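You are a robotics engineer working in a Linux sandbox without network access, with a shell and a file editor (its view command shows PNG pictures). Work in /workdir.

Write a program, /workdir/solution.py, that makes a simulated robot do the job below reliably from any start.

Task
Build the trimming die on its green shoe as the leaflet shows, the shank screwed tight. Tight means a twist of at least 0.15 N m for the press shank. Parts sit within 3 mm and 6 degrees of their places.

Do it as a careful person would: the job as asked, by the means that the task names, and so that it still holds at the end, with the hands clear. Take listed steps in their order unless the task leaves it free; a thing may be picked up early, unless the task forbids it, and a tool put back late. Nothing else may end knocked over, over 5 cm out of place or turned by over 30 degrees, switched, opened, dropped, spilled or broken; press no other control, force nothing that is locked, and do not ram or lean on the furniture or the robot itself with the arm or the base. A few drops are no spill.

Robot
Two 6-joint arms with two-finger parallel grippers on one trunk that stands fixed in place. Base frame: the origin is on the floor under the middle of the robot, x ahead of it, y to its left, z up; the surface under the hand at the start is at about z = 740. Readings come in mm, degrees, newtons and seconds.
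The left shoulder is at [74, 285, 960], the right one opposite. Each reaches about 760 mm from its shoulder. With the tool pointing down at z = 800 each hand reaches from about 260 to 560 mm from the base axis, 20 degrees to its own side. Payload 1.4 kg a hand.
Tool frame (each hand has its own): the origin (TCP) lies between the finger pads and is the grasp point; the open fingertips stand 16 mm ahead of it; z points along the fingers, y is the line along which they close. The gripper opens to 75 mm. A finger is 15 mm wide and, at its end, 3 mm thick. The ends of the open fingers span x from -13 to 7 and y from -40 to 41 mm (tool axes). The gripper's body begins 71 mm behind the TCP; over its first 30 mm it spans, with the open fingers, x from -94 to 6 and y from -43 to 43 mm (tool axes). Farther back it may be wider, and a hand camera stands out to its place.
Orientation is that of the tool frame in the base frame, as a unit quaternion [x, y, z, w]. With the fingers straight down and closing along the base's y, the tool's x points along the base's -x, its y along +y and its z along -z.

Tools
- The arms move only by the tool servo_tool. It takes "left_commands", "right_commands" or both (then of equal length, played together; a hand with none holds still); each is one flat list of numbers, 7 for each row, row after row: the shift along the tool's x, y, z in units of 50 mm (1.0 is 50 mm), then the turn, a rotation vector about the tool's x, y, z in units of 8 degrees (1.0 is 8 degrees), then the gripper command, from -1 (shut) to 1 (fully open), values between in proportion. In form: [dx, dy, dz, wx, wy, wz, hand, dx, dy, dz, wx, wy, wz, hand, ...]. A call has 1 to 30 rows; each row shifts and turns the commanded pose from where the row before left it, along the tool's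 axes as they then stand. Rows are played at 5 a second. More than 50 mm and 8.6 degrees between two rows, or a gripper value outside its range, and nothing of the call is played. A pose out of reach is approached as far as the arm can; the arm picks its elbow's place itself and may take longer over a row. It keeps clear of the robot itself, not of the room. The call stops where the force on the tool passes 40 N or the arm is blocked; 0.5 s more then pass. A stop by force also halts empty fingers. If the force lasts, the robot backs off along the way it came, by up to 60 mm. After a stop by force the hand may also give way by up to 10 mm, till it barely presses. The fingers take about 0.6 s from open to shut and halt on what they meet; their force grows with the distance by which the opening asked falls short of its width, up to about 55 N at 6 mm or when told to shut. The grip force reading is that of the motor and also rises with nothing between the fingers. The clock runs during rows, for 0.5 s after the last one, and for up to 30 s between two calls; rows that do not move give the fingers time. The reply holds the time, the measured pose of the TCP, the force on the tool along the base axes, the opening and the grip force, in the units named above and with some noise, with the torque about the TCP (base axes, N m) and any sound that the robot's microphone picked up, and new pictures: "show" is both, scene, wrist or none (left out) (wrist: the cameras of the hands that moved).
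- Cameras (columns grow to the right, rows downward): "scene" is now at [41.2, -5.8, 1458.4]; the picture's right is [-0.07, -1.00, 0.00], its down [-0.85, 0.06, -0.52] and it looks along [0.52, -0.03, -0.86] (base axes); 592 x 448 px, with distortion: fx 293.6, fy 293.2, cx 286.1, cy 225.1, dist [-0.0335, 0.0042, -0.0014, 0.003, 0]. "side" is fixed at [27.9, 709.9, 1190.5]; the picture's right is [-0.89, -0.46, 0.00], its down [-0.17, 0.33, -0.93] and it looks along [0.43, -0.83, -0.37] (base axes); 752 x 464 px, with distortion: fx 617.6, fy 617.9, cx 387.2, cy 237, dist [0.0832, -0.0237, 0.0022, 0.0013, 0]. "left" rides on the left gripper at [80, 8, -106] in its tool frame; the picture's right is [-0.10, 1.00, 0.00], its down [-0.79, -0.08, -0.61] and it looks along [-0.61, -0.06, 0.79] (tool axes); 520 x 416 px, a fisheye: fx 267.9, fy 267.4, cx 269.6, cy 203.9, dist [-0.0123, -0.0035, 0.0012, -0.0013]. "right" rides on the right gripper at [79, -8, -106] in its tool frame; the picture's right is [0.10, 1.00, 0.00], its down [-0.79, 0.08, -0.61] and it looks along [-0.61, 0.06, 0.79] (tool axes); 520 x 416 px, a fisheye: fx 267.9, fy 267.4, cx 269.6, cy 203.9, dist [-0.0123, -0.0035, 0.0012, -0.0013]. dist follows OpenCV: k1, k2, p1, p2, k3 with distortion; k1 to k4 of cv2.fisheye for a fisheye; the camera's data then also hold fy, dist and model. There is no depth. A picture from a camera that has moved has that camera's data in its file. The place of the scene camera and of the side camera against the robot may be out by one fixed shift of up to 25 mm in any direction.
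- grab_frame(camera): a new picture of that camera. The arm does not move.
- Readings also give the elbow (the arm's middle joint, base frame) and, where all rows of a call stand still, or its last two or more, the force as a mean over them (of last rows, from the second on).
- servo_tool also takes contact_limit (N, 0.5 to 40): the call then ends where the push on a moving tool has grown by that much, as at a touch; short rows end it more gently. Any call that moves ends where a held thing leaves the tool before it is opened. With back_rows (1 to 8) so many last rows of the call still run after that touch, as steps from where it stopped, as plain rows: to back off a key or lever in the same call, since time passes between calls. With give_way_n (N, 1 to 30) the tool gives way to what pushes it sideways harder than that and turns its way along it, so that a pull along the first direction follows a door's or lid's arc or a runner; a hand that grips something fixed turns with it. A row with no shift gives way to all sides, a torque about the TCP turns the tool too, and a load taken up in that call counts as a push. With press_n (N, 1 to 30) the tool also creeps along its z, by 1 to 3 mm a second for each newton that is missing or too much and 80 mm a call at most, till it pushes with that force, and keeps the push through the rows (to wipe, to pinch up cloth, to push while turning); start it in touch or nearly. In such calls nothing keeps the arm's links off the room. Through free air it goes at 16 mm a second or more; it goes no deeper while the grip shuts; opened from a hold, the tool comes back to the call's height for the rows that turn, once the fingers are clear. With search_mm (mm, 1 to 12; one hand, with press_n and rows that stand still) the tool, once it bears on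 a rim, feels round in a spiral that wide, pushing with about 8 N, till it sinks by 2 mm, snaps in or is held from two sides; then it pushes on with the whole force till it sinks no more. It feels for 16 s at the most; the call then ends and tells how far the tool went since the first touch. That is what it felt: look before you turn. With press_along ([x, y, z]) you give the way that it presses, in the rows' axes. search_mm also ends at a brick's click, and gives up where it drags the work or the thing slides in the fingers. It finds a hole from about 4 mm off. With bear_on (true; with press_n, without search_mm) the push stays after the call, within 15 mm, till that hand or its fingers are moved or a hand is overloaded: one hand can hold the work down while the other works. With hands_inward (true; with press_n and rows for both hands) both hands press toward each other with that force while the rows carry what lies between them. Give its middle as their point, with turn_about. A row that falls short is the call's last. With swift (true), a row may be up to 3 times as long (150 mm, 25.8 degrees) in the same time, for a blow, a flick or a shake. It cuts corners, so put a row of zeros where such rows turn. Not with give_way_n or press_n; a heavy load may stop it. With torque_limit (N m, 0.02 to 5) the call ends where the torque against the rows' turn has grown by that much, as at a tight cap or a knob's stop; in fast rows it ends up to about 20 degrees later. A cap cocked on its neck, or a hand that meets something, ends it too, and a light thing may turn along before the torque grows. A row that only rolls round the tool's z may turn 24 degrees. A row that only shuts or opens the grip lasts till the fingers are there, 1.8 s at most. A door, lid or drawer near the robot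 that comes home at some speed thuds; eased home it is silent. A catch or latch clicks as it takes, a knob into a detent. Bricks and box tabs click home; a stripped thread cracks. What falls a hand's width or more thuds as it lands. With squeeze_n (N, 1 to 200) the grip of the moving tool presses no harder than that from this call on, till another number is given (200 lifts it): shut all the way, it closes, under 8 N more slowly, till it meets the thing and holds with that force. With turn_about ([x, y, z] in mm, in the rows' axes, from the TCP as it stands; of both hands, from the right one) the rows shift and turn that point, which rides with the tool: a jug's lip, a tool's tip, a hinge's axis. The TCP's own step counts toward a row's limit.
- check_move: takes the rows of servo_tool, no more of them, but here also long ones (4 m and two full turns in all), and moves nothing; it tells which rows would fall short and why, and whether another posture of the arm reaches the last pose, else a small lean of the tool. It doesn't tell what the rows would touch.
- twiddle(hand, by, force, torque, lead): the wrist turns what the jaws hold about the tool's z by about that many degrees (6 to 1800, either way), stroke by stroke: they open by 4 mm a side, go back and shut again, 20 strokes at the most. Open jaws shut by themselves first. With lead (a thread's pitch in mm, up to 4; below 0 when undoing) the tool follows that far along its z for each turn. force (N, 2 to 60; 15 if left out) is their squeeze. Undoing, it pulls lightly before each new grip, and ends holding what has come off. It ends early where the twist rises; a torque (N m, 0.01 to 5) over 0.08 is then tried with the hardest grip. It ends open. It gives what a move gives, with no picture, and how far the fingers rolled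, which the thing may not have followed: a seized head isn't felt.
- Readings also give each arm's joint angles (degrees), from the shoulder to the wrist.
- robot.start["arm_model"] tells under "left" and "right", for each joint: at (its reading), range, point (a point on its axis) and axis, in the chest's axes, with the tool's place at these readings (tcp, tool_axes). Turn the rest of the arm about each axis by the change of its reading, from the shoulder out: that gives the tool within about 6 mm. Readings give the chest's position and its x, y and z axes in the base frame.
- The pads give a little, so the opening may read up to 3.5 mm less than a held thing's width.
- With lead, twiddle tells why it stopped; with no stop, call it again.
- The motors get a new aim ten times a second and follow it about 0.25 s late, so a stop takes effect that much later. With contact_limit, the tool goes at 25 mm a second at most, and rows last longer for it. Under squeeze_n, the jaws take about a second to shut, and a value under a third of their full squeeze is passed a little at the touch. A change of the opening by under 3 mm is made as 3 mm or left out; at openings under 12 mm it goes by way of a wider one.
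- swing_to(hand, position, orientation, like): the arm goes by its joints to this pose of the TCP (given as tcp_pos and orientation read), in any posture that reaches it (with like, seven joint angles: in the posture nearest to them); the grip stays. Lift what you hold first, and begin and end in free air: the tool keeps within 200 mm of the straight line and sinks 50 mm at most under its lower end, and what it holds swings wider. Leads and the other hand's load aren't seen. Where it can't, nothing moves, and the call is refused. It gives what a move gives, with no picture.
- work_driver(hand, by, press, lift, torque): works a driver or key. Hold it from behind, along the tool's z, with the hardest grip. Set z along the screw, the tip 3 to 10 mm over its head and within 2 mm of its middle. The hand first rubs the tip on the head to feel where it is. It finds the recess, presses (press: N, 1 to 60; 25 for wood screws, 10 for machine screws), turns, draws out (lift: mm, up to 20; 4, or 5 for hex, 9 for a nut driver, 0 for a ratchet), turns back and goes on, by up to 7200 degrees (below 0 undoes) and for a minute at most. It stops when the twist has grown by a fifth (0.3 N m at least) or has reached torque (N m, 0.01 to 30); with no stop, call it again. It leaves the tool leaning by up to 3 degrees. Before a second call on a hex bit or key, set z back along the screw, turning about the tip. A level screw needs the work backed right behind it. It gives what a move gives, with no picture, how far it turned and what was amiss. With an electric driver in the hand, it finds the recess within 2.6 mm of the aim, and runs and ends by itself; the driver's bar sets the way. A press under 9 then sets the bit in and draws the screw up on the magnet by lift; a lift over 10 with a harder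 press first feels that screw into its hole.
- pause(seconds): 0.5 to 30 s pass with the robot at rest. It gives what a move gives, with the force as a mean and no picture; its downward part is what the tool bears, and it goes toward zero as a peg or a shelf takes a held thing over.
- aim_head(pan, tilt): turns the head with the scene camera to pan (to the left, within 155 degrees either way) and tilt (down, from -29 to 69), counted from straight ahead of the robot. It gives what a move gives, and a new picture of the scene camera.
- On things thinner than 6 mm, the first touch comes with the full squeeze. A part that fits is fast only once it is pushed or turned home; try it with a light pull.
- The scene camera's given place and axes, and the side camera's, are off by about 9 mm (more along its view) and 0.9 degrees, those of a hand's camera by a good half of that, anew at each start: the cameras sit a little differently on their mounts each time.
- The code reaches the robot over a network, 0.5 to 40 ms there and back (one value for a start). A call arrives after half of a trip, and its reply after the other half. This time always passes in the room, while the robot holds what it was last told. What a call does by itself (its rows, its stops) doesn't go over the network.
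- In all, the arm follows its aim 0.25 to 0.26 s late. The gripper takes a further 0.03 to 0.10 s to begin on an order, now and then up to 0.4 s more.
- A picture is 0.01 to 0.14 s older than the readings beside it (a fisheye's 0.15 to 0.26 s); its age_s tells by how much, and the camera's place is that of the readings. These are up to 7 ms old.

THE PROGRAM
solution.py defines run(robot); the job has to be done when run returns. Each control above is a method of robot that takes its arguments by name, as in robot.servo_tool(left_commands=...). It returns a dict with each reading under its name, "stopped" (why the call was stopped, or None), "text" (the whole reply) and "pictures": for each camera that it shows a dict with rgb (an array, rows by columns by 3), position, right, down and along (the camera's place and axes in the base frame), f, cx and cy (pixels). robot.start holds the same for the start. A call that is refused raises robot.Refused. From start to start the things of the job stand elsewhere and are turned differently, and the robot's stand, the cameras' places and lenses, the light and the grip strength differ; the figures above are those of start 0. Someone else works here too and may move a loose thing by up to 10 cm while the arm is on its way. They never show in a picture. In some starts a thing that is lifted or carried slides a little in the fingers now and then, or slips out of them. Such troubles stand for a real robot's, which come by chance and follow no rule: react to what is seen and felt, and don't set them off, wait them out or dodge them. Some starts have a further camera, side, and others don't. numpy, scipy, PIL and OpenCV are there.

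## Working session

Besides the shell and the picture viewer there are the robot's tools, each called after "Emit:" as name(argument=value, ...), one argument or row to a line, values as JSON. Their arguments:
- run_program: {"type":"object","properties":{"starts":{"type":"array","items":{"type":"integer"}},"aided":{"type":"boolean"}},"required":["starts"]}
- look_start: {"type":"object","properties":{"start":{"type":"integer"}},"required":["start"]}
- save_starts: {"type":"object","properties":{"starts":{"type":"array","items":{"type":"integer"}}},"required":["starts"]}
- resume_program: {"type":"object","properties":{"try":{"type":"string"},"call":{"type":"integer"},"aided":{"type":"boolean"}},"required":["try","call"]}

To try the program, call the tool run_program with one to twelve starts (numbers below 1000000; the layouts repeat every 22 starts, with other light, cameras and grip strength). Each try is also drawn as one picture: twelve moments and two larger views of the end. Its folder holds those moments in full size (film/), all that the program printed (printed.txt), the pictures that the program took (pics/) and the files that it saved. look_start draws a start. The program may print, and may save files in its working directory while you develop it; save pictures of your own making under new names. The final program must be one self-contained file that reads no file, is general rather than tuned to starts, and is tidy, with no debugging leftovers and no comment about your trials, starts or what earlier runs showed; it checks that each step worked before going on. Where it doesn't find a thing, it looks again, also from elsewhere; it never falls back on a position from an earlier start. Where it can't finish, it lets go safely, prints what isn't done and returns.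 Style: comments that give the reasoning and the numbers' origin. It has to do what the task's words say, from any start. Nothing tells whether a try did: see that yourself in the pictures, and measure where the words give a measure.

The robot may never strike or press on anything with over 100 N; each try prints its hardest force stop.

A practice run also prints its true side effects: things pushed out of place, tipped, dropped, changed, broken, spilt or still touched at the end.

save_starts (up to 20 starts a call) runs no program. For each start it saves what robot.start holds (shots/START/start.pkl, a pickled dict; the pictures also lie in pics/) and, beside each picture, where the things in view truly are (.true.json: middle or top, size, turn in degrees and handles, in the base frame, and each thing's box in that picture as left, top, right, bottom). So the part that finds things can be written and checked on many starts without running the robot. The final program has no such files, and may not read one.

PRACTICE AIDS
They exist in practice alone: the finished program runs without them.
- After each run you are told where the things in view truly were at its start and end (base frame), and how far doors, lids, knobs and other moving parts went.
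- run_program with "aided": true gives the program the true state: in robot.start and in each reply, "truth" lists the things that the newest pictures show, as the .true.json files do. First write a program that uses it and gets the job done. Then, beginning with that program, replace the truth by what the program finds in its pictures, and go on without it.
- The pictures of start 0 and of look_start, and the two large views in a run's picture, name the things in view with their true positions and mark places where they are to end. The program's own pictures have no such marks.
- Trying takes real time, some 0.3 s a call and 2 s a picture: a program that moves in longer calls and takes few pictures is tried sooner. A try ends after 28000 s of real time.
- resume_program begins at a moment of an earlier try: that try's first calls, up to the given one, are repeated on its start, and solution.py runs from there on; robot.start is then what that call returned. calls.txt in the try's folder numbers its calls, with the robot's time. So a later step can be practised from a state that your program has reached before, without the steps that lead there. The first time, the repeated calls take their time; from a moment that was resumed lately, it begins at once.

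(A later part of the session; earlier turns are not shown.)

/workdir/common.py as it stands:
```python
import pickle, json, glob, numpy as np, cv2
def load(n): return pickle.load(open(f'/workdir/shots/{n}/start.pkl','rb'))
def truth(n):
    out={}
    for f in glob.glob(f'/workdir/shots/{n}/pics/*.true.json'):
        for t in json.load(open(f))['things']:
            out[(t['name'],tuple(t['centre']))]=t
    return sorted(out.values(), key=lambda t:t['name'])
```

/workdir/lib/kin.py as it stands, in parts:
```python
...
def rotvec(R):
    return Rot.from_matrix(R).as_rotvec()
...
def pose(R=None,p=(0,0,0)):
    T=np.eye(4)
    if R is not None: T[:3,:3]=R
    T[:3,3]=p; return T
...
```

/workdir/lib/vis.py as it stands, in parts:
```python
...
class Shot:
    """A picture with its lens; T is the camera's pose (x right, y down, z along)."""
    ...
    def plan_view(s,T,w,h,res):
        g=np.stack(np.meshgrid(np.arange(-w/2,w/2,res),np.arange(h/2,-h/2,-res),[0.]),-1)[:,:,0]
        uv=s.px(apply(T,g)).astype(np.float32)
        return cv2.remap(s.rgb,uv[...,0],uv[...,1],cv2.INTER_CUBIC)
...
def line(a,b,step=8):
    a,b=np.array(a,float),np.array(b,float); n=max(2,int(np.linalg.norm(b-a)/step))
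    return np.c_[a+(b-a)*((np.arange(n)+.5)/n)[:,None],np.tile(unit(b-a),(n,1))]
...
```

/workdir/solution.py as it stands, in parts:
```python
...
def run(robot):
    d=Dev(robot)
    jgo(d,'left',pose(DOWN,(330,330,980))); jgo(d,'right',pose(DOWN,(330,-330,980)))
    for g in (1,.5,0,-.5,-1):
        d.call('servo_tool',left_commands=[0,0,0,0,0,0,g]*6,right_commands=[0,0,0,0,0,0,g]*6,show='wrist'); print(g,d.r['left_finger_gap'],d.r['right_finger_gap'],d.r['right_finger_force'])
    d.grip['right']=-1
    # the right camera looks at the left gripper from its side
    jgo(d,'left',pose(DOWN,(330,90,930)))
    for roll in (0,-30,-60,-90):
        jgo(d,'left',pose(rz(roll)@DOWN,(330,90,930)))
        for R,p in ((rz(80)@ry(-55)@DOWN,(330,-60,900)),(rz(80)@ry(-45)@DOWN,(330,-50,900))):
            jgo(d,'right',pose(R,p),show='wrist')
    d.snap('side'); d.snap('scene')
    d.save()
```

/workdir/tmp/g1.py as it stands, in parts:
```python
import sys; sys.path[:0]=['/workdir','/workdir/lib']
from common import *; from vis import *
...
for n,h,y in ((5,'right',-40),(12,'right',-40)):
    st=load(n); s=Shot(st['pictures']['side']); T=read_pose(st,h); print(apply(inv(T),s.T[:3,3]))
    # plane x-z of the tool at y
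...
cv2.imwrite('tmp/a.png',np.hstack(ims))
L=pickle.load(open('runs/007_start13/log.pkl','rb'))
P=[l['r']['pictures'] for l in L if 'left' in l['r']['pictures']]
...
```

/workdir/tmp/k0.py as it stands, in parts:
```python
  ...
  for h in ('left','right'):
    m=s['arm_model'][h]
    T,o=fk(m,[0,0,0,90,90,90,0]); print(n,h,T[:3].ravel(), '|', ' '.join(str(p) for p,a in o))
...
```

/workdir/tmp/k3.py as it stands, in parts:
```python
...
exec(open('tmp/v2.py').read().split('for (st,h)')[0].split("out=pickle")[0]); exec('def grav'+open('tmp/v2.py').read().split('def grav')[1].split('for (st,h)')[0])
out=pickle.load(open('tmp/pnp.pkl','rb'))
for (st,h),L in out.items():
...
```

View /workdir/tmp/a.png

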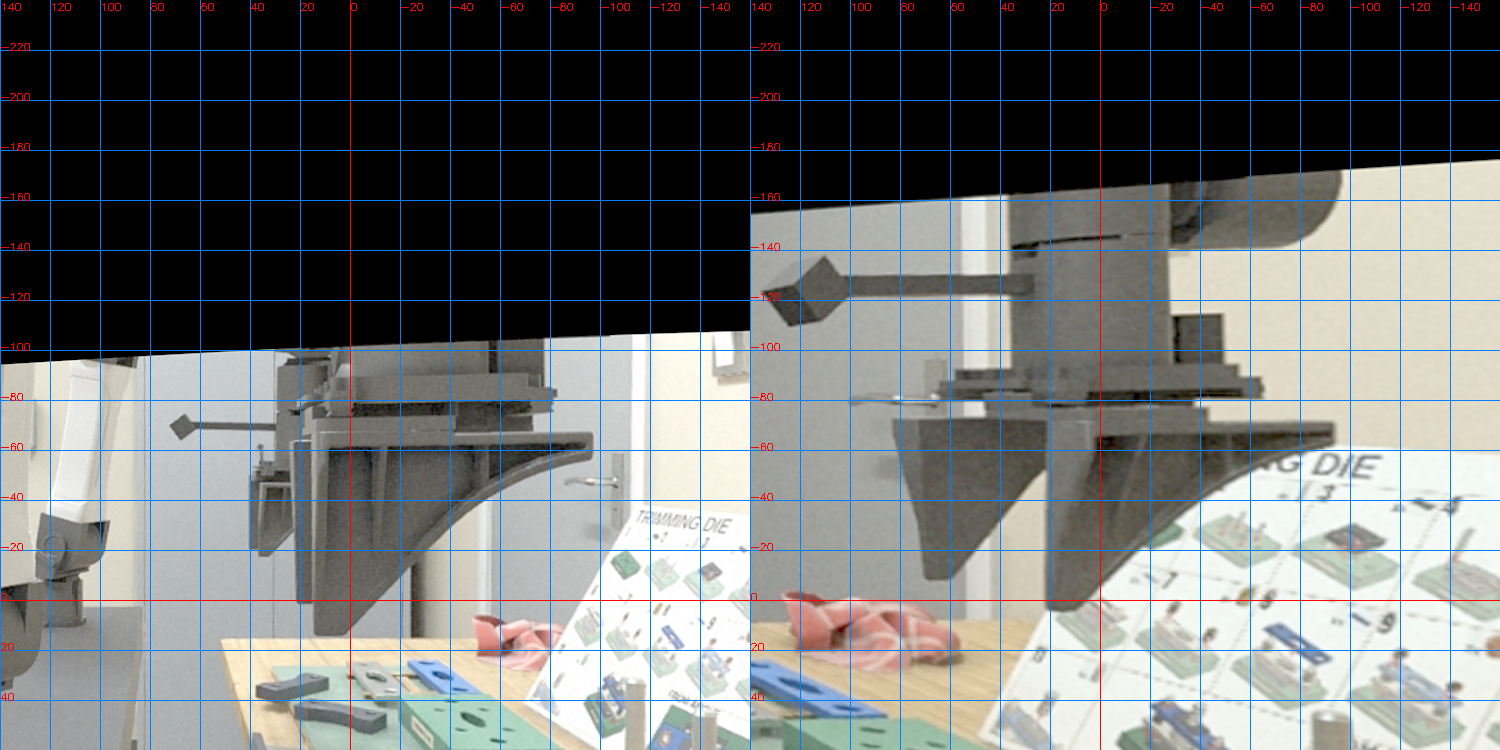

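View /workdir/tmp/b.png

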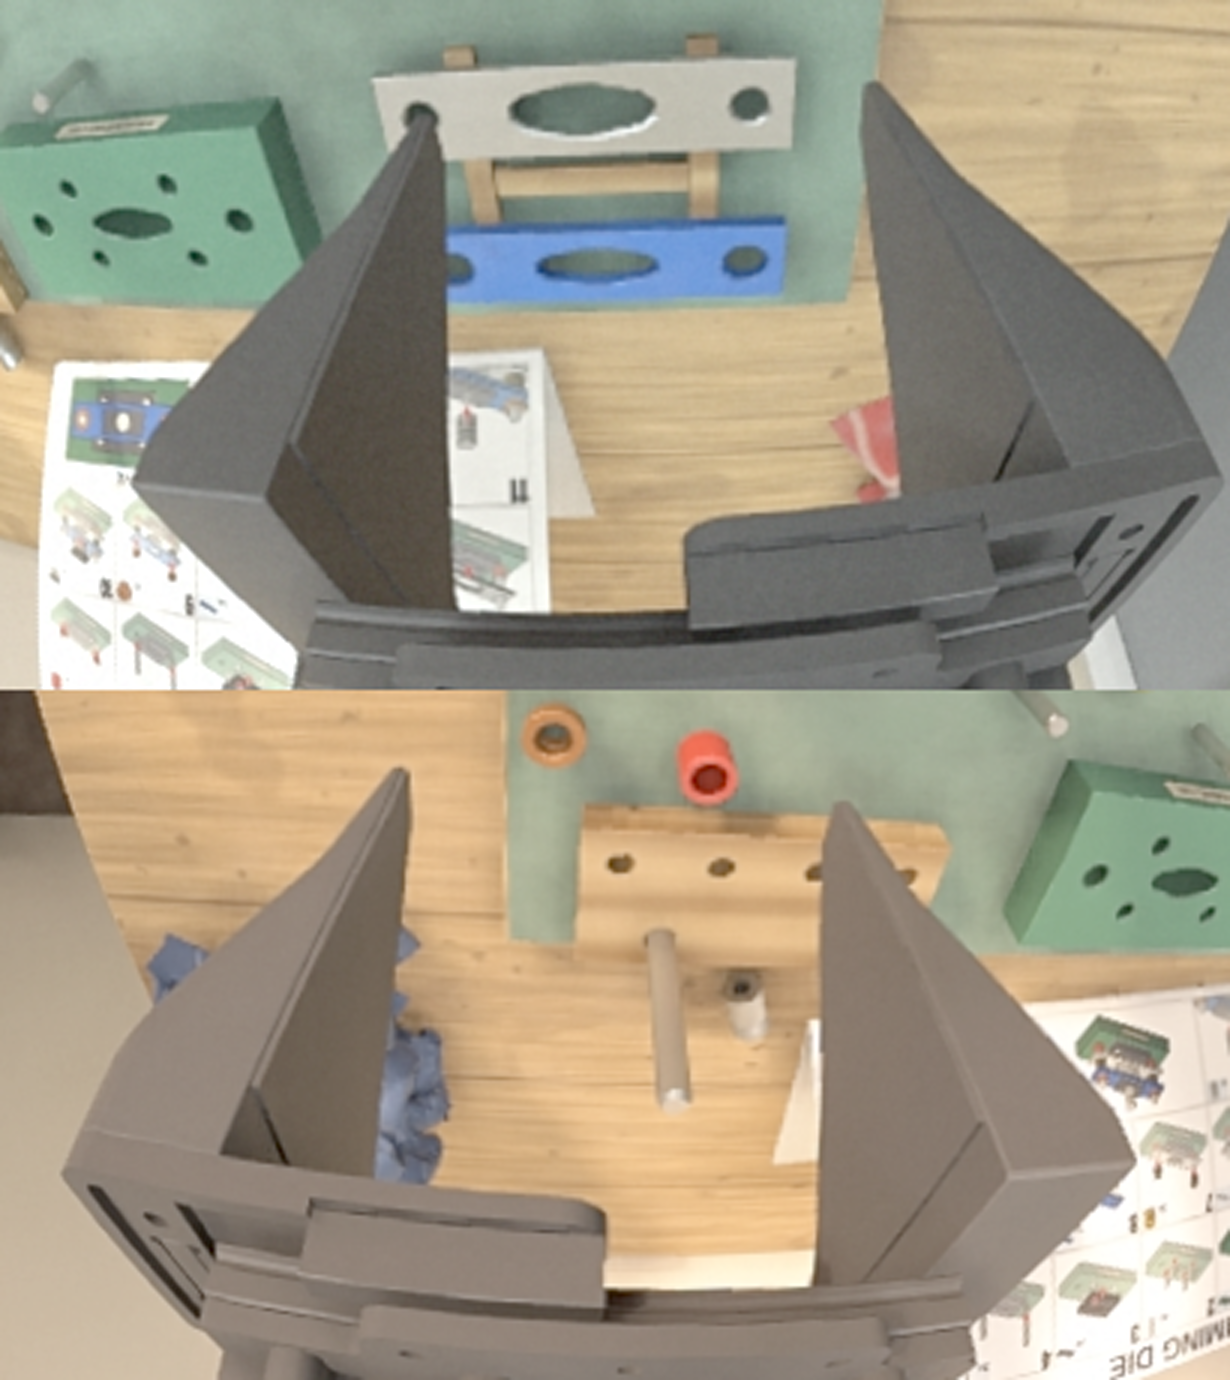

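```bash
cd /workdir; cat > tmp/g2.py <<'E'
import sys; sys.path[:0]=['/workdir','/workdir/lib']
from common import *; from vis import *
np.set_printoptions(precision=2,suppress=True,linewidth=200)
L=pickle.load(open('runs/007_start13/log.pkl','rb'))
P=[l for l in L if 'left' in l['r']['pictures']]
X={'left':np.array([-3.46,0.27,6.34,0.25,0.08,0.1]),'right':np.array([0.48,1.72,4.21,-0.28,0.4,0.3])}
out=pickle.load(open('tmp/pnp.pkl','rb'))
rows=[]
for h in SIDE:
    Ls=sum([v for k,v in out.items() if k[1]==h],[])
    M=pose(Rot.from_matrix([(inv(l['tool'])@l['T0'])[:3,:3] for l in Ls]).mean().as_matrix(),np.mean([(inv(l['tool'])@l['T0'])[:3,3] for l in Ls],0))
    print(h,M[:3,3],np.round(M[:3,:3].T,4).tolist(), Rot.from_matrix(M[:3,:3]).as_euler('zyx',degrees=True), Rot.from_matrix(M[:3,:3]).as_euler('ZYZ',degrees=True),np.degrees(rotvec(M[:3,:3])))
    x=X[h]; M=M@pose(rot(np.radians(x[3:])),x[:3]); ims=[]
    for l in (P[0],P[2],P[4]):
        s=Shot(l['r']['pictures'][h],M); gap=l['r'][h+'_finger_gap']
        Pl=pose(np.array([[0,0,1],[1,0,0],[0,1,0.]]),(7,0,-30))
        im=s.plan_view(Pl,140,110,.25); im=(255*(im[:,:,::-1]/255.)**.6).astype(np.uint8)
        for v in range(-60,61,10):
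            c=int((70+v)/.25); cv2.line(im,(c,0),(c,749),(0,0,255) if v==0 else (255,128,0),1); cv2.putText(im,str(v),(c,10),0,.35,(0,0,255))
        for v in list(range(-80,20,10))+[16]:
            c=int((25-v)/.25); cv2.line(im,(0,c),(749,c),(0,0,255) if v in(0,16) else (255,128,0),1); cv2.putText(im,str(v),(0,c),0,.35,(0,0,255))
        ims.append(im)
    rows.append(np.hstack(ims))
cv2.imwrite('tmp/a.png',np.vstack(rows))
E
python3 tmp/g2.py
```

```text
left [  79.15    7.44 -105.98] [[-0.0975, 0.9952, -0.0002], [-0.7868, -0.0772, -0.6123], [-0.6094, -0.0596, 0.7906]] [ 97.06 -37.55   4.31] [-174.42   37.76  -89.98] [-28.46 -31.37  91.77]
right [  79.77   -7.39 -106.25] [[0.0975, 0.9952, 0.0002], [-0.7869, 0.0772, -0.6122], [-0.6093, 0.0595, 0.7907]] [ 82.94 -37.54  -4.3 ] [174.42  37.75 -90.02] [-30.57 -27.74  81.09]
```

View /workdir/tmp/a.png

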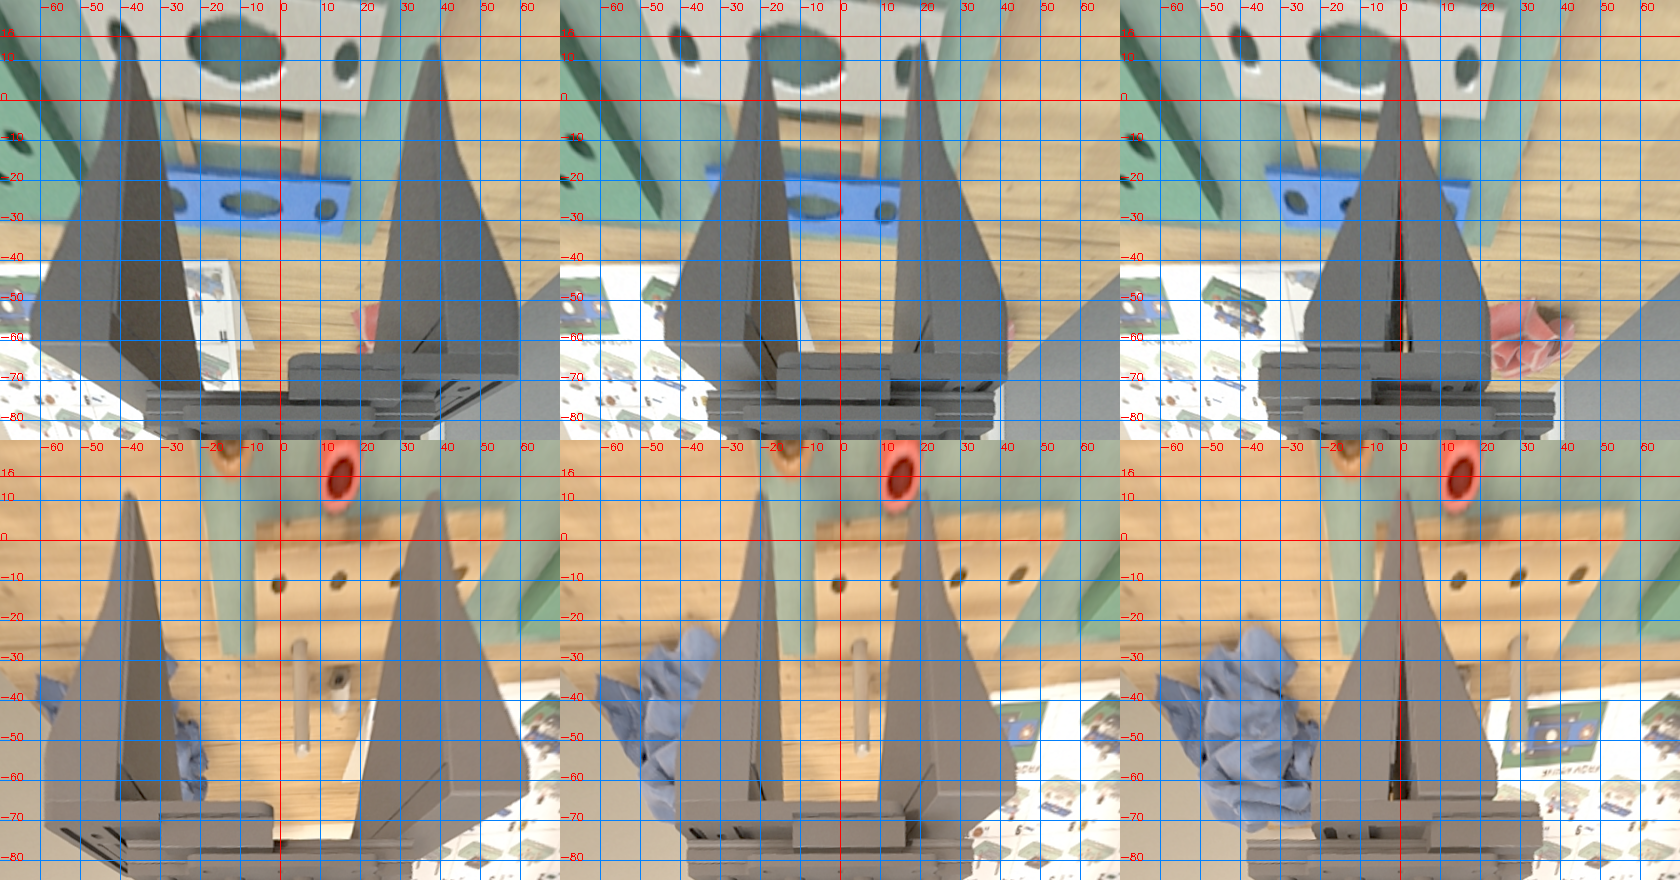

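```bash
cd /workdir; ls runs/005_start13/pics | head -30 | tr '\n' ' '; ls runs/006_start7/pics | wc -l; mkdir -p src dev
cat > src/a_geom.py <<'E'
import math

import cv2
import numpy as np
from scipy.spatial import ConvexHull
from scipy.spatial.transform import Rotation

cv2.setNumThreads(1)

# ---------------------------------------------------------------------------
# Poses. Lengths are in mm and angles in degrees unless a name says otherwise.
# A pose is a 4 x 4 matrix; most helpers also take stacks of them.
# ---------------------------------------------------------------------------

UP = np.array([0.0, 0.0, 1.0])


def norm(v):
    return np.linalg.norm(v, axis=-1)


def unit(v):
    v = np.asarray(v, float)
    return v / (norm(v)[..., None] + 1e-12)


def shift(x=0.0, y=0.0, z=0.0):
    x, y, z = np.broadcast_arrays(x, y, z)
    T = np.zeros(x.shape + (4, 4)) + np.eye(4)
    T[..., 0, 3], T[..., 1, 3], T[..., 2, 3] = x, y, z
    return T


def about(axis, degrees):
    a = np.radians(degrees)
    i, j = (axis + 1) % 3, (axis + 2) % 3
    T = np.zeros(np.shape(a) + (4, 4)) + np.eye(4)
    T[..., i, i] = T[..., j, j] = np.cos(a)
    T[..., j, i] = np.sin(a)
    T[..., i, j] = -np.sin(a)
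    return T


def rx(degrees):
    return about(0, degrees)


def ry(degrees):
    return about(1, degrees)


def rz(degrees):
    return about(2, degrees)


def pose(R, p):
    T = np.eye(4)
    T[:3, :3], T[:3, 3] = R, p
    return T


def moved_to(T, p):
    """The same orientation at another place."""
    T = np.array(T)
    T[..., :3, 3] = p
    return T


def inv(T):
    out = np.array(T)
    out[..., :3, :3] = np.swapaxes(T[..., :3, :3], -1, -2)
    out[..., :3, 3] = -(T[..., None, :3, 3] @ T[..., :3, :3])[..., 0, :]
    return out


def carry(T, points):
    """Points (n x 3, or a single one) carried by a pose or by each of a stack."""
    points = np.asarray(points, float)
    if points.ndim == 1:
        return T[..., :3, :3] @ points + T[..., :3, 3]
    return points @ np.swapaxes(T[..., :3, :3], -1, -2) + T[..., None, :3, 3]


def step_pose(d):
    """The pose for six numbers: a shift and a rotation vector in radians."""
    return pose(cv2.Rodrigues(np.array(d[3:], float))[0], d[:3])


def step_of(T):
    return np.r_[T[:3, 3], Rotation.from_matrix(T[:3, :3]).as_rotvec()]


def step_in(T):
    """The 6 x 6 matrix that restates a small step of frame T in T's parent frame."""
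    R = T[:3, :3]
    return np.block([[R, np.cross(T[:3, 3], R.T).T], [np.zeros((3, 3)), R]])


def angle(a, b):
    return np.degrees(np.arccos(np.clip(np.sum(unit(a) * unit(b), -1), -1, 1)))


def heading(v):
    return np.degrees(np.arctan2(v[..., 1], v[..., 0]))


def turn_onto(a, b):
    """The shortest turn that takes direction a to direction b."""
    axis = np.cross(a, b)
    return step_pose(np.r_[0, 0, 0, unit(axis) * math.radians(angle(a, b))])


# ---------------------------------------------------------------------------
# Arm kinematics. The link lengths are those of robot.start["arm_model"] with the
# joints set to right angles; the two arms mirror each other (side is +1 or -1).
# ---------------------------------------------------------------------------

SIDES = {"left": 1, "right": -1}
JOINT_RANGE = np.array([[-148, 173], [-88, 118], [2, 175], [-88, 88], [2, 178], [-118, 118]], float)
UPPER_ARM, FOREARM, WRIST_DROP = 264.0, (245.0, 60.0), 74.0
WRIST = np.array([-44.0, 0.0, -166.3])  # where the last two axes cross, in the tool frame
DOWN = np.diag([-1.0, 1.0, -1.0, 1.0])  # fingers down, the camera on the robot's side


def arm_base(side):
    return np.array([60.0, 300.0 * side, 960.0])


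def links(side, q):
    """The frames after each of the six joints, then the tool's."""
    q = np.moveaxis(np.asarray(q, float), -1, 0)
    F = [shift(*arm_base(side)) @ rz(-side * q[0])]
    F.append(F[-1] @ shift(20) @ ry(q[1]))
    F.append(F[-1] @ shift(z=UPPER_ARM) @ ry(q[2] - 90))
    F.append(F[-1] @ shift(FOREARM[0], 0, FOREARM[1]) @ ry(q[3] - 90))
    F.append(F[-1] @ shift(z=-WRIST_DROP) @ rx(side * (q[4] - 90)))
    F.append(F[-1] @ rz(side * q[5]))
    F.append(F[-1] @ shift(*WRIST) @ DOWN)
    return F


def tool_pose(side, q):
    return links(side, q)[-1]


def joint_axes(side, F):
    return np.array([-side * F[0][:3, 2], F[1][:3, 1], F[2][:3, 1], F[3][:3, 1],
                     side * F[4][:3, 0], side * F[5][:3, 2]])


def jacobian(side, q):
    """The tool's step, in its own axes, for one degree of each joint."""
    F = links(side, q)
    axes, R = joint_axes(side, F), F[6][:3, :3]
    levers = F[6][:3, 3] - np.array([f[:3, 3] for f in F[:6]])
    return np.radians(np.c_[np.cross(axes, levers) @ R, axes @ R].T)


def gravity_torque(side, q):
    """N m on each joint from rough link masses; only its shape over the postures matters."""
    F = links(side, q)
    masses = ((1, 1.3, (0, 0, 132)), (2, 1.0, (120, 0, 50)), (3, 0.4, (0, 0, -55)),
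              (4, 0.35, (0, 0, -20)), (5, 0.6, (0, 0, -80)))
    axes, torque = joint_axes(side, F), np.zeros(6)
    for link, kg, middle in masses:
        lever = (carry(F[link], middle) - np.array([f[:3, 3] for f in F[:link + 1]])) / 1000
        a = axes[:link + 1]
        torque[:link + 1] += 9.81 * kg * (lever[:, 0] * a[:, 1] - lever[:, 1] * a[:, 0])
    return torque


def joints_for(side, T):
    """Joint angles for tool poses, elbow up; NaN where the wrist is out of reach."""
    W = carry(T, WRIST) - arm_base(side)
    swing = heading(W)
    R = rz(-swing) @ T @ DOWN  # what is left is a pitch, a sideways tilt and a roll
    pitch = np.arctan2(R[..., 0, 2], R[..., 2, 2])
    tilt = np.arcsin(np.clip(-R[..., 1, 2], -1, 1))
    roll = np.arctan2(R[..., 1, 0], R[..., 1, 1])
    r = norm(W[..., :2]) - 20 + WRIST_DROP * np.sin(pitch)
    z = W[..., 2] + WRIST_DROP * np.cos(pitch)
    a, b, c = UPPER_ARM, math.hypot(*FOREARM), np.hypot(r, z)
    with np.errstate(invalid="ignore"):
        shoulder = np.arctan2(r, z) - np.arccos((a * a + c * c - b * b) / (2 * a * c))
        elbow = np.pi - np.arccos((a * a + b * b - c * c) / (2 * a * b)) + math.atan2(FOREARM[1], FOREARM[0])
    rest = np.degrees([shoulder, elbow, pitch - shoulder - elbow + np.pi, np.pi / 2 + side * tilt, side * roll])
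    return np.stack([-side * swing, *rest], -1)


def joint_room(q):
    """Degrees left to the nearest joint stop. An elbow under 26 degrees is all but straight."""
    room = np.minimum(q - JOINT_RANGE[:, 0], JOINT_RANGE[:, 1] - q).min(-1)
    return np.nan_to_num(np.minimum(room, (q[..., 2] - 26) / 2), nan=-99.0)


# ---------------------------------------------------------------------------
# Convex solids, as rows of planes (normal, offset). They serve for both
# clearance and line of sight, and all have FACES rows so that they stack.
# ---------------------------------------------------------------------------

FACES = 14


def solid(planes):
    return np.resize(np.array(planes, float), (FACES, 4))


def box(x, y, z):
    """x, y and z are (low, high) pairs."""
    return solid([(-1, 0, 0, x[0]), (1, 0, 0, -x[1]), (0, -1, 0, y[0]), (0, 1, 0, -y[1]),
                  (0, 0, -1, z[0]), (0, 0, 1, -z[1])])


def drum(a, z, b=None, x=0.0, y=0.0):
    """An upright round (or, with b, elliptic) prism."""
    t = np.arange(FACES - 2) * 2 * np.pi / (FACES - 2)
    c, s = np.cos(t), np.sin(t)
    reach = 0.985 * np.hypot(a * c, (b or a) * s) + x * c + y * s
    return solid(np.r_[np.c_[c, s, 0 * t, -reach], [(0, 0, -1, z[0]), (0, 0, 1, -z[1])]])


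def hull(points):
    return solid(np.unique(ConvexHull(points).equations.round(4), axis=0))


def placed(T, solids):
    return np.asarray(solids) @ inv(T)


def distance_to(solids, points):
    """Signed distance from each point to the nearest solid (a little short near corners)."""
    flat = np.reshape(points, (-1, 3)).astype(np.float32)
    best = np.full(len(flat), 1e3, np.float32)
    if len(solids) and len(flat):
        low, high = flat.min(0), flat.max(0)
        apart = (solids[..., :3] @ ((low + high) / 2) + solids[..., 3]
                 - abs(solids[..., :3]) @ ((high - low) / 2)).max(1)
        for planes in solids[apart < 60].astype(np.float32):
            np.minimum(best, (planes[:, :3] @ flat.T + planes[:, 3:]).max(0), out=best)
    return best.reshape(np.shape(points)[:-1])


def hidden(solids, eye, points, grow=-0.4):
    """Whether a solid, grown by that much, stands between the eye and each point."""
    if not len(solids):
        return np.zeros(len(points), bool)
    solids = solids.astype(np.float32)
    at_eye = (solids[..., :3] @ eye + solids[..., 3] - grow).astype(np.float32)[..., None]
    at_point = solids[..., :3] @ points.T.astype(np.float32) + solids[..., 3:] - np.float32(grow)
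    with np.errstate(divide="ignore", invalid="ignore"):
        crossing = at_eye / (at_eye - at_point)
    enter = np.where(at_eye > 0, np.where(at_point > 0, 2, crossing), 0).max(1)
    leave = np.where((at_eye <= 0) & (at_point > 0), crossing, 1).min(1)
    return (enter < leave).any(0)
E
cat > tmp/t.py <<'E'
import sys; sys.path[:0]=['/workdir']
exec(open('src/a_geom.py').read())
from common import *
import time
np.set_printoptions(precision=3,suppress=True,linewidth=200)
for side in (1,-1):
    q=np.array([0,30,80,50,90,0])+np.random.uniform(-35,35,(1000,6)); t=time.time(); print(np.nanmax(abs(joints_for(side,tool_pose(side,q))-q)),time.time()-t)
    q=q[0]; J=jacobian(side,q); print(abs(J-np.array([step_of(inv(tool_pose(side,q))@tool_pose(side,q+e*.001))/.001 for e in np.eye(6)]).T).max(), gravity_torque(side,q))
    T=tool_pose(side,q); d=np.array([1,2,3,.1,.2,.3])*1e-3; print(step_of(T@step_pose(d)@inv(T)),step_in(T)@d)
s=load(0); print(joints_for(1,pose(Rotation.from_quat(s['left_orientation']).as_matrix(),s['left_tcp_pos'])),s['left_joint angles'])
S=np.array([box((0,10),(0,10),(0,10)),drum(5,(0,10),x=30)]); print(distance_to(S,np.array([[5,5,20],[30,0,5],[40,0,5.]])),hidden(S,np.array([5,5,50.]),np.array([[5,5,-5],[5,5,10],[20,5,0.],[32,0,-3]])))
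E
python3 tmp/t.py
```

```text
000_left.json 000_left.png 000_right.json 000_right.png 000_scene.json 000_scene.png 000_side.json 000_side.png 080_right.json 080_right.png 082_right.json 082_right.png 084_right.json 084_right.png 087_right.json 087_right.png 089_right.json 089_right.png 091_right.json 091_right.png 094_right.json 094_right.png 154
2.7000623958883807e-13 0.0022735595703125
6.102726250967194e-05 [ 0.    10.923  4.57   0.371  0.107  0.   ]
[-0.162  0.28   0.04   0.     0.    -0.   ] [-0.162  0.28   0.04   0.     0.    -0.   ]
2.2026824808563106e-13 0.0011610984802246094
7.169205678364543e-05 [ 0.    11.201  5.329  0.728 -0.117 -0.   ]
[ 0.143  0.315  0.12   0.     0.    -0.   ] [ 0.143  0.315  0.12   0.     0.    -0.   ]
[47.418 23.562 75.71  80.339 90.421 47.073] [47.4, 23.6, 0.0, 75.7, 80.3, 90.5, 47.1]
[10.    -4.925  5.075] [ True False False  True]
```

```bash
cd /workdir; ls; cat src/a_geom.py
```

```text
common.py
dev
lib
pics
runs
shots
solution.py
src
start0
tmp
import math

import cv2
import numpy as np
from scipy.spatial import ConvexHull
from scipy.spatial.transform import Rotation

cv2.setNumThreads(1)

# ---------------------------------------------------------------------------
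# Poses. Lengths are in mm and angles in degrees unless a name says otherwise.
# A pose is a 4 x 4 matrix; most helpers also take stacks of them.
# ---------------------------------------------------------------------------

UP = np.array([0.0, 0.0, 1.0])


def norm(v):
    return np.linalg.norm(v, axis=-1)


def unit(v):
    v = np.asarray(v, float)
    return v / (norm(v)[..., None] + 1e-12)


def shift(x=0.0, y=0.0, z=0.0):
    x, y, z = np.broadcast_arrays(x, y, z)
    T = np.zeros(x.shape + (4, 4)) + np.eye(4)
    T[..., 0, 3], T[..., 1, 3], T[..., 2, 3] = x, y, z
    return T


def about(axis, degrees):
    a = np.radians(degrees)
    i, j = (axis + 1) % 3, (axis + 2) % 3
    T = np.zeros(np.shape(a) + (4, 4)) + np.eye(4)
    T[..., i, i] = T[..., j, j] = np.cos(a)
    T[..., j, i] = np.sin(a)
    T[..., i, j] = -np.sin(a)
    return T


def rx(degrees):
    return about(0, degrees)


def ry(degrees):
    return about(1, degrees)


def rz(degrees):
    return about(2, degrees)


def pose(R, p):
    T = np.eye(4)
    T[:3, :3], T[:3, 3] = R, p
    return T


def moved_to(T, p):
    """The same orientation at another place."""
    T = np.array(T)
    T[..., :3, 3] = p
    return T


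def inv(T):
    out = np.array(T)
    out[..., :3, :3] = np.swapaxes(T[..., :3, :3], -1, -2)
    out[..., :3, 3] = -(T[..., None, :3, 3] @ T[..., :3, :3])[..., 0, :]
    return out


def carry(T, points):
    """Points (n x 3, or a single one) carried by a pose or by each of a stack."""
    points = np.asarray(points, float)
    if points.ndim == 1:
        return T[..., :3, :3] @ points + T[..., :3, 3]
    return points @ np.swapaxes(T[..., :3, :3], -1, -2) + T[..., None, :3, 3]


def step_pose(d):
    """The pose for six numbers: a shift and a rotation vector in radians."""
    return pose(cv2.Rodrigues(np.array(d[3:], float))[0], d[:3])


def step_of(T):
    return np.r_[T[:3, 3], Rotation.from_matrix(T[:3, :3]).as_rotvec()]


def step_in(T):
    """The 6 x 6 matrix that restates a small step of frame T in T's parent frame."""
    R = T[:3, :3]
    return np.block([[R, np.cross(T[:3, 3], R.T).T], [np.zeros((3, 3)), R]])


def angle(a, b):
    return np.degrees(np.arccos(np.clip(np.sum(unit(a) * unit(b), -1), -1, 1)))


def heading(v):
    return np.degrees(np.arctan2(v[..., 1], v[..., 0]))


def turn_onto(a, b):
    """The shortest turn that takes direction a to direction b."""
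    axis = np.cross(a, b)
    return step_pose(np.r_[0, 0, 0, unit(axis) * math.radians(angle(a, b))])


# ---------------------------------------------------------------------------
# Arm kinematics. The link lengths are those of robot.start["arm_model"] with the
# joints set to right angles; the two arms mirror each other (side is +1 or -1).
# ---------------------------------------------------------------------------

SIDES = {"left": 1, "right": -1}
JOINT_RANGE = np.array([[-148, 173], [-88, 118], [2, 175], [-88, 88], [2, 178], [-118, 118]], float)
UPPER_ARM, FOREARM, WRIST_DROP = 264.0, (245.0, 60.0), 74.0
WRIST = np.array([-44.0, 0.0, -166.3])  # where the last two axes cross, in the tool frame
DOWN = np.diag([-1.0, 1.0, -1.0, 1.0])  # fingers down, the camera on the robot's side


def arm_base(side):
    return np.array([60.0, 300.0 * side, 960.0])


def links(side, q):
    """The frames after each of the six joints, then the tool's."""
    q = np.moveaxis(np.asarray(q, float), -1, 0)
    F = [shift(*arm_base(side)) @ rz(-side * q[0])]
    F.append(F[-1] @ shift(20) @ ry(q[1]))
    F.append(F[-1] @ shift(z=UPPER_ARM) @ ry(q[2] - 90))
    F.append(F[-1] @ shift(FOREARM[0], 0, FOREARM[1]) @ ry(q[3] - 90))
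    F.append(F[-1] @ shift(z=-WRIST_DROP) @ rx(side * (q[4] - 90)))
    F.append(F[-1] @ rz(side * q[5]))
    F.append(F[-1] @ shift(*WRIST) @ DOWN)
    return F


def tool_pose(side, q):
    return links(side, q)[-1]


def joint_axes(side, F):
    return np.array([-side * F[0][:3, 2], F[1][:3, 1], F[2][:3, 1], F[3][:3, 1],
                     side * F[4][:3, 0], side * F[5][:3, 2]])


def jacobian(side, q):
    """The tool's step, in its own axes, for one degree of each joint."""
    F = links(side, q)
    axes, R = joint_axes(side, F), F[6][:3, :3]
    levers = F[6][:3, 3] - np.array([f[:3, 3] for f in F[:6]])
    return np.radians(np.c_[np.cross(axes, levers) @ R, axes @ R].T)


def gravity_torque(side, q):
    """N m on each joint from rough link masses; only its shape over the postures matters."""
    F = links(side, q)
    masses = ((1, 1.3, (0, 0, 132)), (2, 1.0, (120, 0, 50)), (3, 0.4, (0, 0, -55)),
              (4, 0.35, (0, 0, -20)), (5, 0.6, (0, 0, -80)))
    axes, torque = joint_axes(side, F), np.zeros(6)
    for link, kg, middle in masses:
        lever = (carry(F[link], middle) - np.array([f[:3, 3] for f in F[:link + 1]])) / 1000
        a = axes[:link + 1]
        torque[:link + 1] += 9.81 * kg * (lever[:, 0] * a[:, 1] - lever[:, 1] * a[:, 0])
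    return torque


def joints_for(side, T):
    """Joint angles for tool poses, elbow up; NaN where the wrist is out of reach."""
    W = carry(T, WRIST) - arm_base(side)
    swing = heading(W)
    R = rz(-swing) @ T @ DOWN  # what is left is a pitch, a sideways tilt and a roll
    pitch = np.arctan2(R[..., 0, 2], R[..., 2, 2])
    tilt = np.arcsin(np.clip(-R[..., 1, 2], -1, 1))
    roll = np.arctan2(R[..., 1, 0], R[..., 1, 1])
    r = norm(W[..., :2]) - 20 + WRIST_DROP * np.sin(pitch)
    z = W[..., 2] + WRIST_DROP * np.cos(pitch)
    a, b, c = UPPER_ARM, math.hypot(*FOREARM), np.hypot(r, z)
    with np.errstate(invalid="ignore"):
        shoulder = np.arctan2(r, z) - np.arccos((a * a + c * c - b * b) / (2 * a * c))
        elbow = np.pi - np.arccos((a * a + b * b - c * c) / (2 * a * b)) + math.atan2(FOREARM[1], FOREARM[0])
    rest = np.degrees([shoulder, elbow, pitch - shoulder - elbow + np.pi, np.pi / 2 + side * tilt, side * roll])
    return np.stack([-side * swing, *rest], -1)


def joint_room(q):
    """Degrees left to the nearest joint stop. An elbow under 26 degrees is all but straight."""
    room = np.minimum(q - JOINT_RANGE[:, 0], JOINT_RANGE[:, 1] - q).min(-1)
    return np.nan_to_num(np.minimum(room, (q[..., 2] - 26) / 2), nan=-99.0)


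# ---------------------------------------------------------------------------
# Convex solids, as rows of planes (normal, offset). They serve for both
# clearance and line of sight, and all have FACES rows so that they stack.
# ---------------------------------------------------------------------------

FACES = 14


def solid(planes):
    return np.resize(np.array(planes, float), (FACES, 4))


def box(x, y, z):
    """x, y and z are (low, high) pairs."""
    return solid([(-1, 0, 0, x[0]), (1, 0, 0, -x[1]), (0, -1, 0, y[0]), (0, 1, 0, -y[1]),
                  (0, 0, -1, z[0]), (0, 0, 1, -z[1])])


def drum(a, z, b=None, x=0.0, y=0.0):
    """An upright round (or, with b, elliptic) prism."""
    t = np.arange(FACES - 2) * 2 * np.pi / (FACES - 2)
    c, s = np.cos(t), np.sin(t)
    reach = 0.985 * np.hypot(a * c, (b or a) * s) + x * c + y * s
    return solid(np.r_[np.c_[c, s, 0 * t, -reach], [(0, 0, -1, z[0]), (0, 0, 1, -z[1])]])


def hull(points):
    return solid(np.unique(ConvexHull(points).equations.round(4), axis=0))


def placed(T, solids):
    return np.asarray(solids) @ inv(T)


def distance_to(solids, points):
    """Signed distance from each point to the nearest solid (a little short near corners)."""
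    flat = np.reshape(points, (-1, 3)).astype(np.float32)
    best = np.full(len(flat), 1e3, np.float32)
    if len(solids) and len(flat):
        low, high = flat.min(0), flat.max(0)
        apart = (solids[..., :3] @ ((low + high) / 2) + solids[..., 3]
                 - abs(solids[..., :3]) @ ((high - low) / 2)).max(1)
        for planes in solids[apart < 60].astype(np.float32):
            np.minimum(best, (planes[:, :3] @ flat.T + planes[:, 3:]).max(0), out=best)
    return best.reshape(np.shape(points)[:-1])


def hidden(solids, eye, points, grow=-0.4):
    """Whether a solid, grown by that much, stands between the eye and each point."""
    if not len(solids):
        return np.zeros(len(points), bool)
    solids = solids.astype(np.float32)
    at_eye = (solids[..., :3] @ eye + solids[..., 3] - grow).astype(np.float32)[..., None]
    at_point = solids[..., :3] @ points.T.astype(np.float32) + solids[..., 3:] - np.float32(grow)
    with np.errstate(divide="ignore", invalid="ignore"):
        crossing = at_eye / (at_eye - at_point)
    enter = np.where(at_eye > 0, np.where(at_point > 0, 2, crossing), 0).max(1)
    leave = np.where((at_eye <= 0) & (at_point > 0), crossing, 1).min(1)
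    return (enter < leave).any(0)
```

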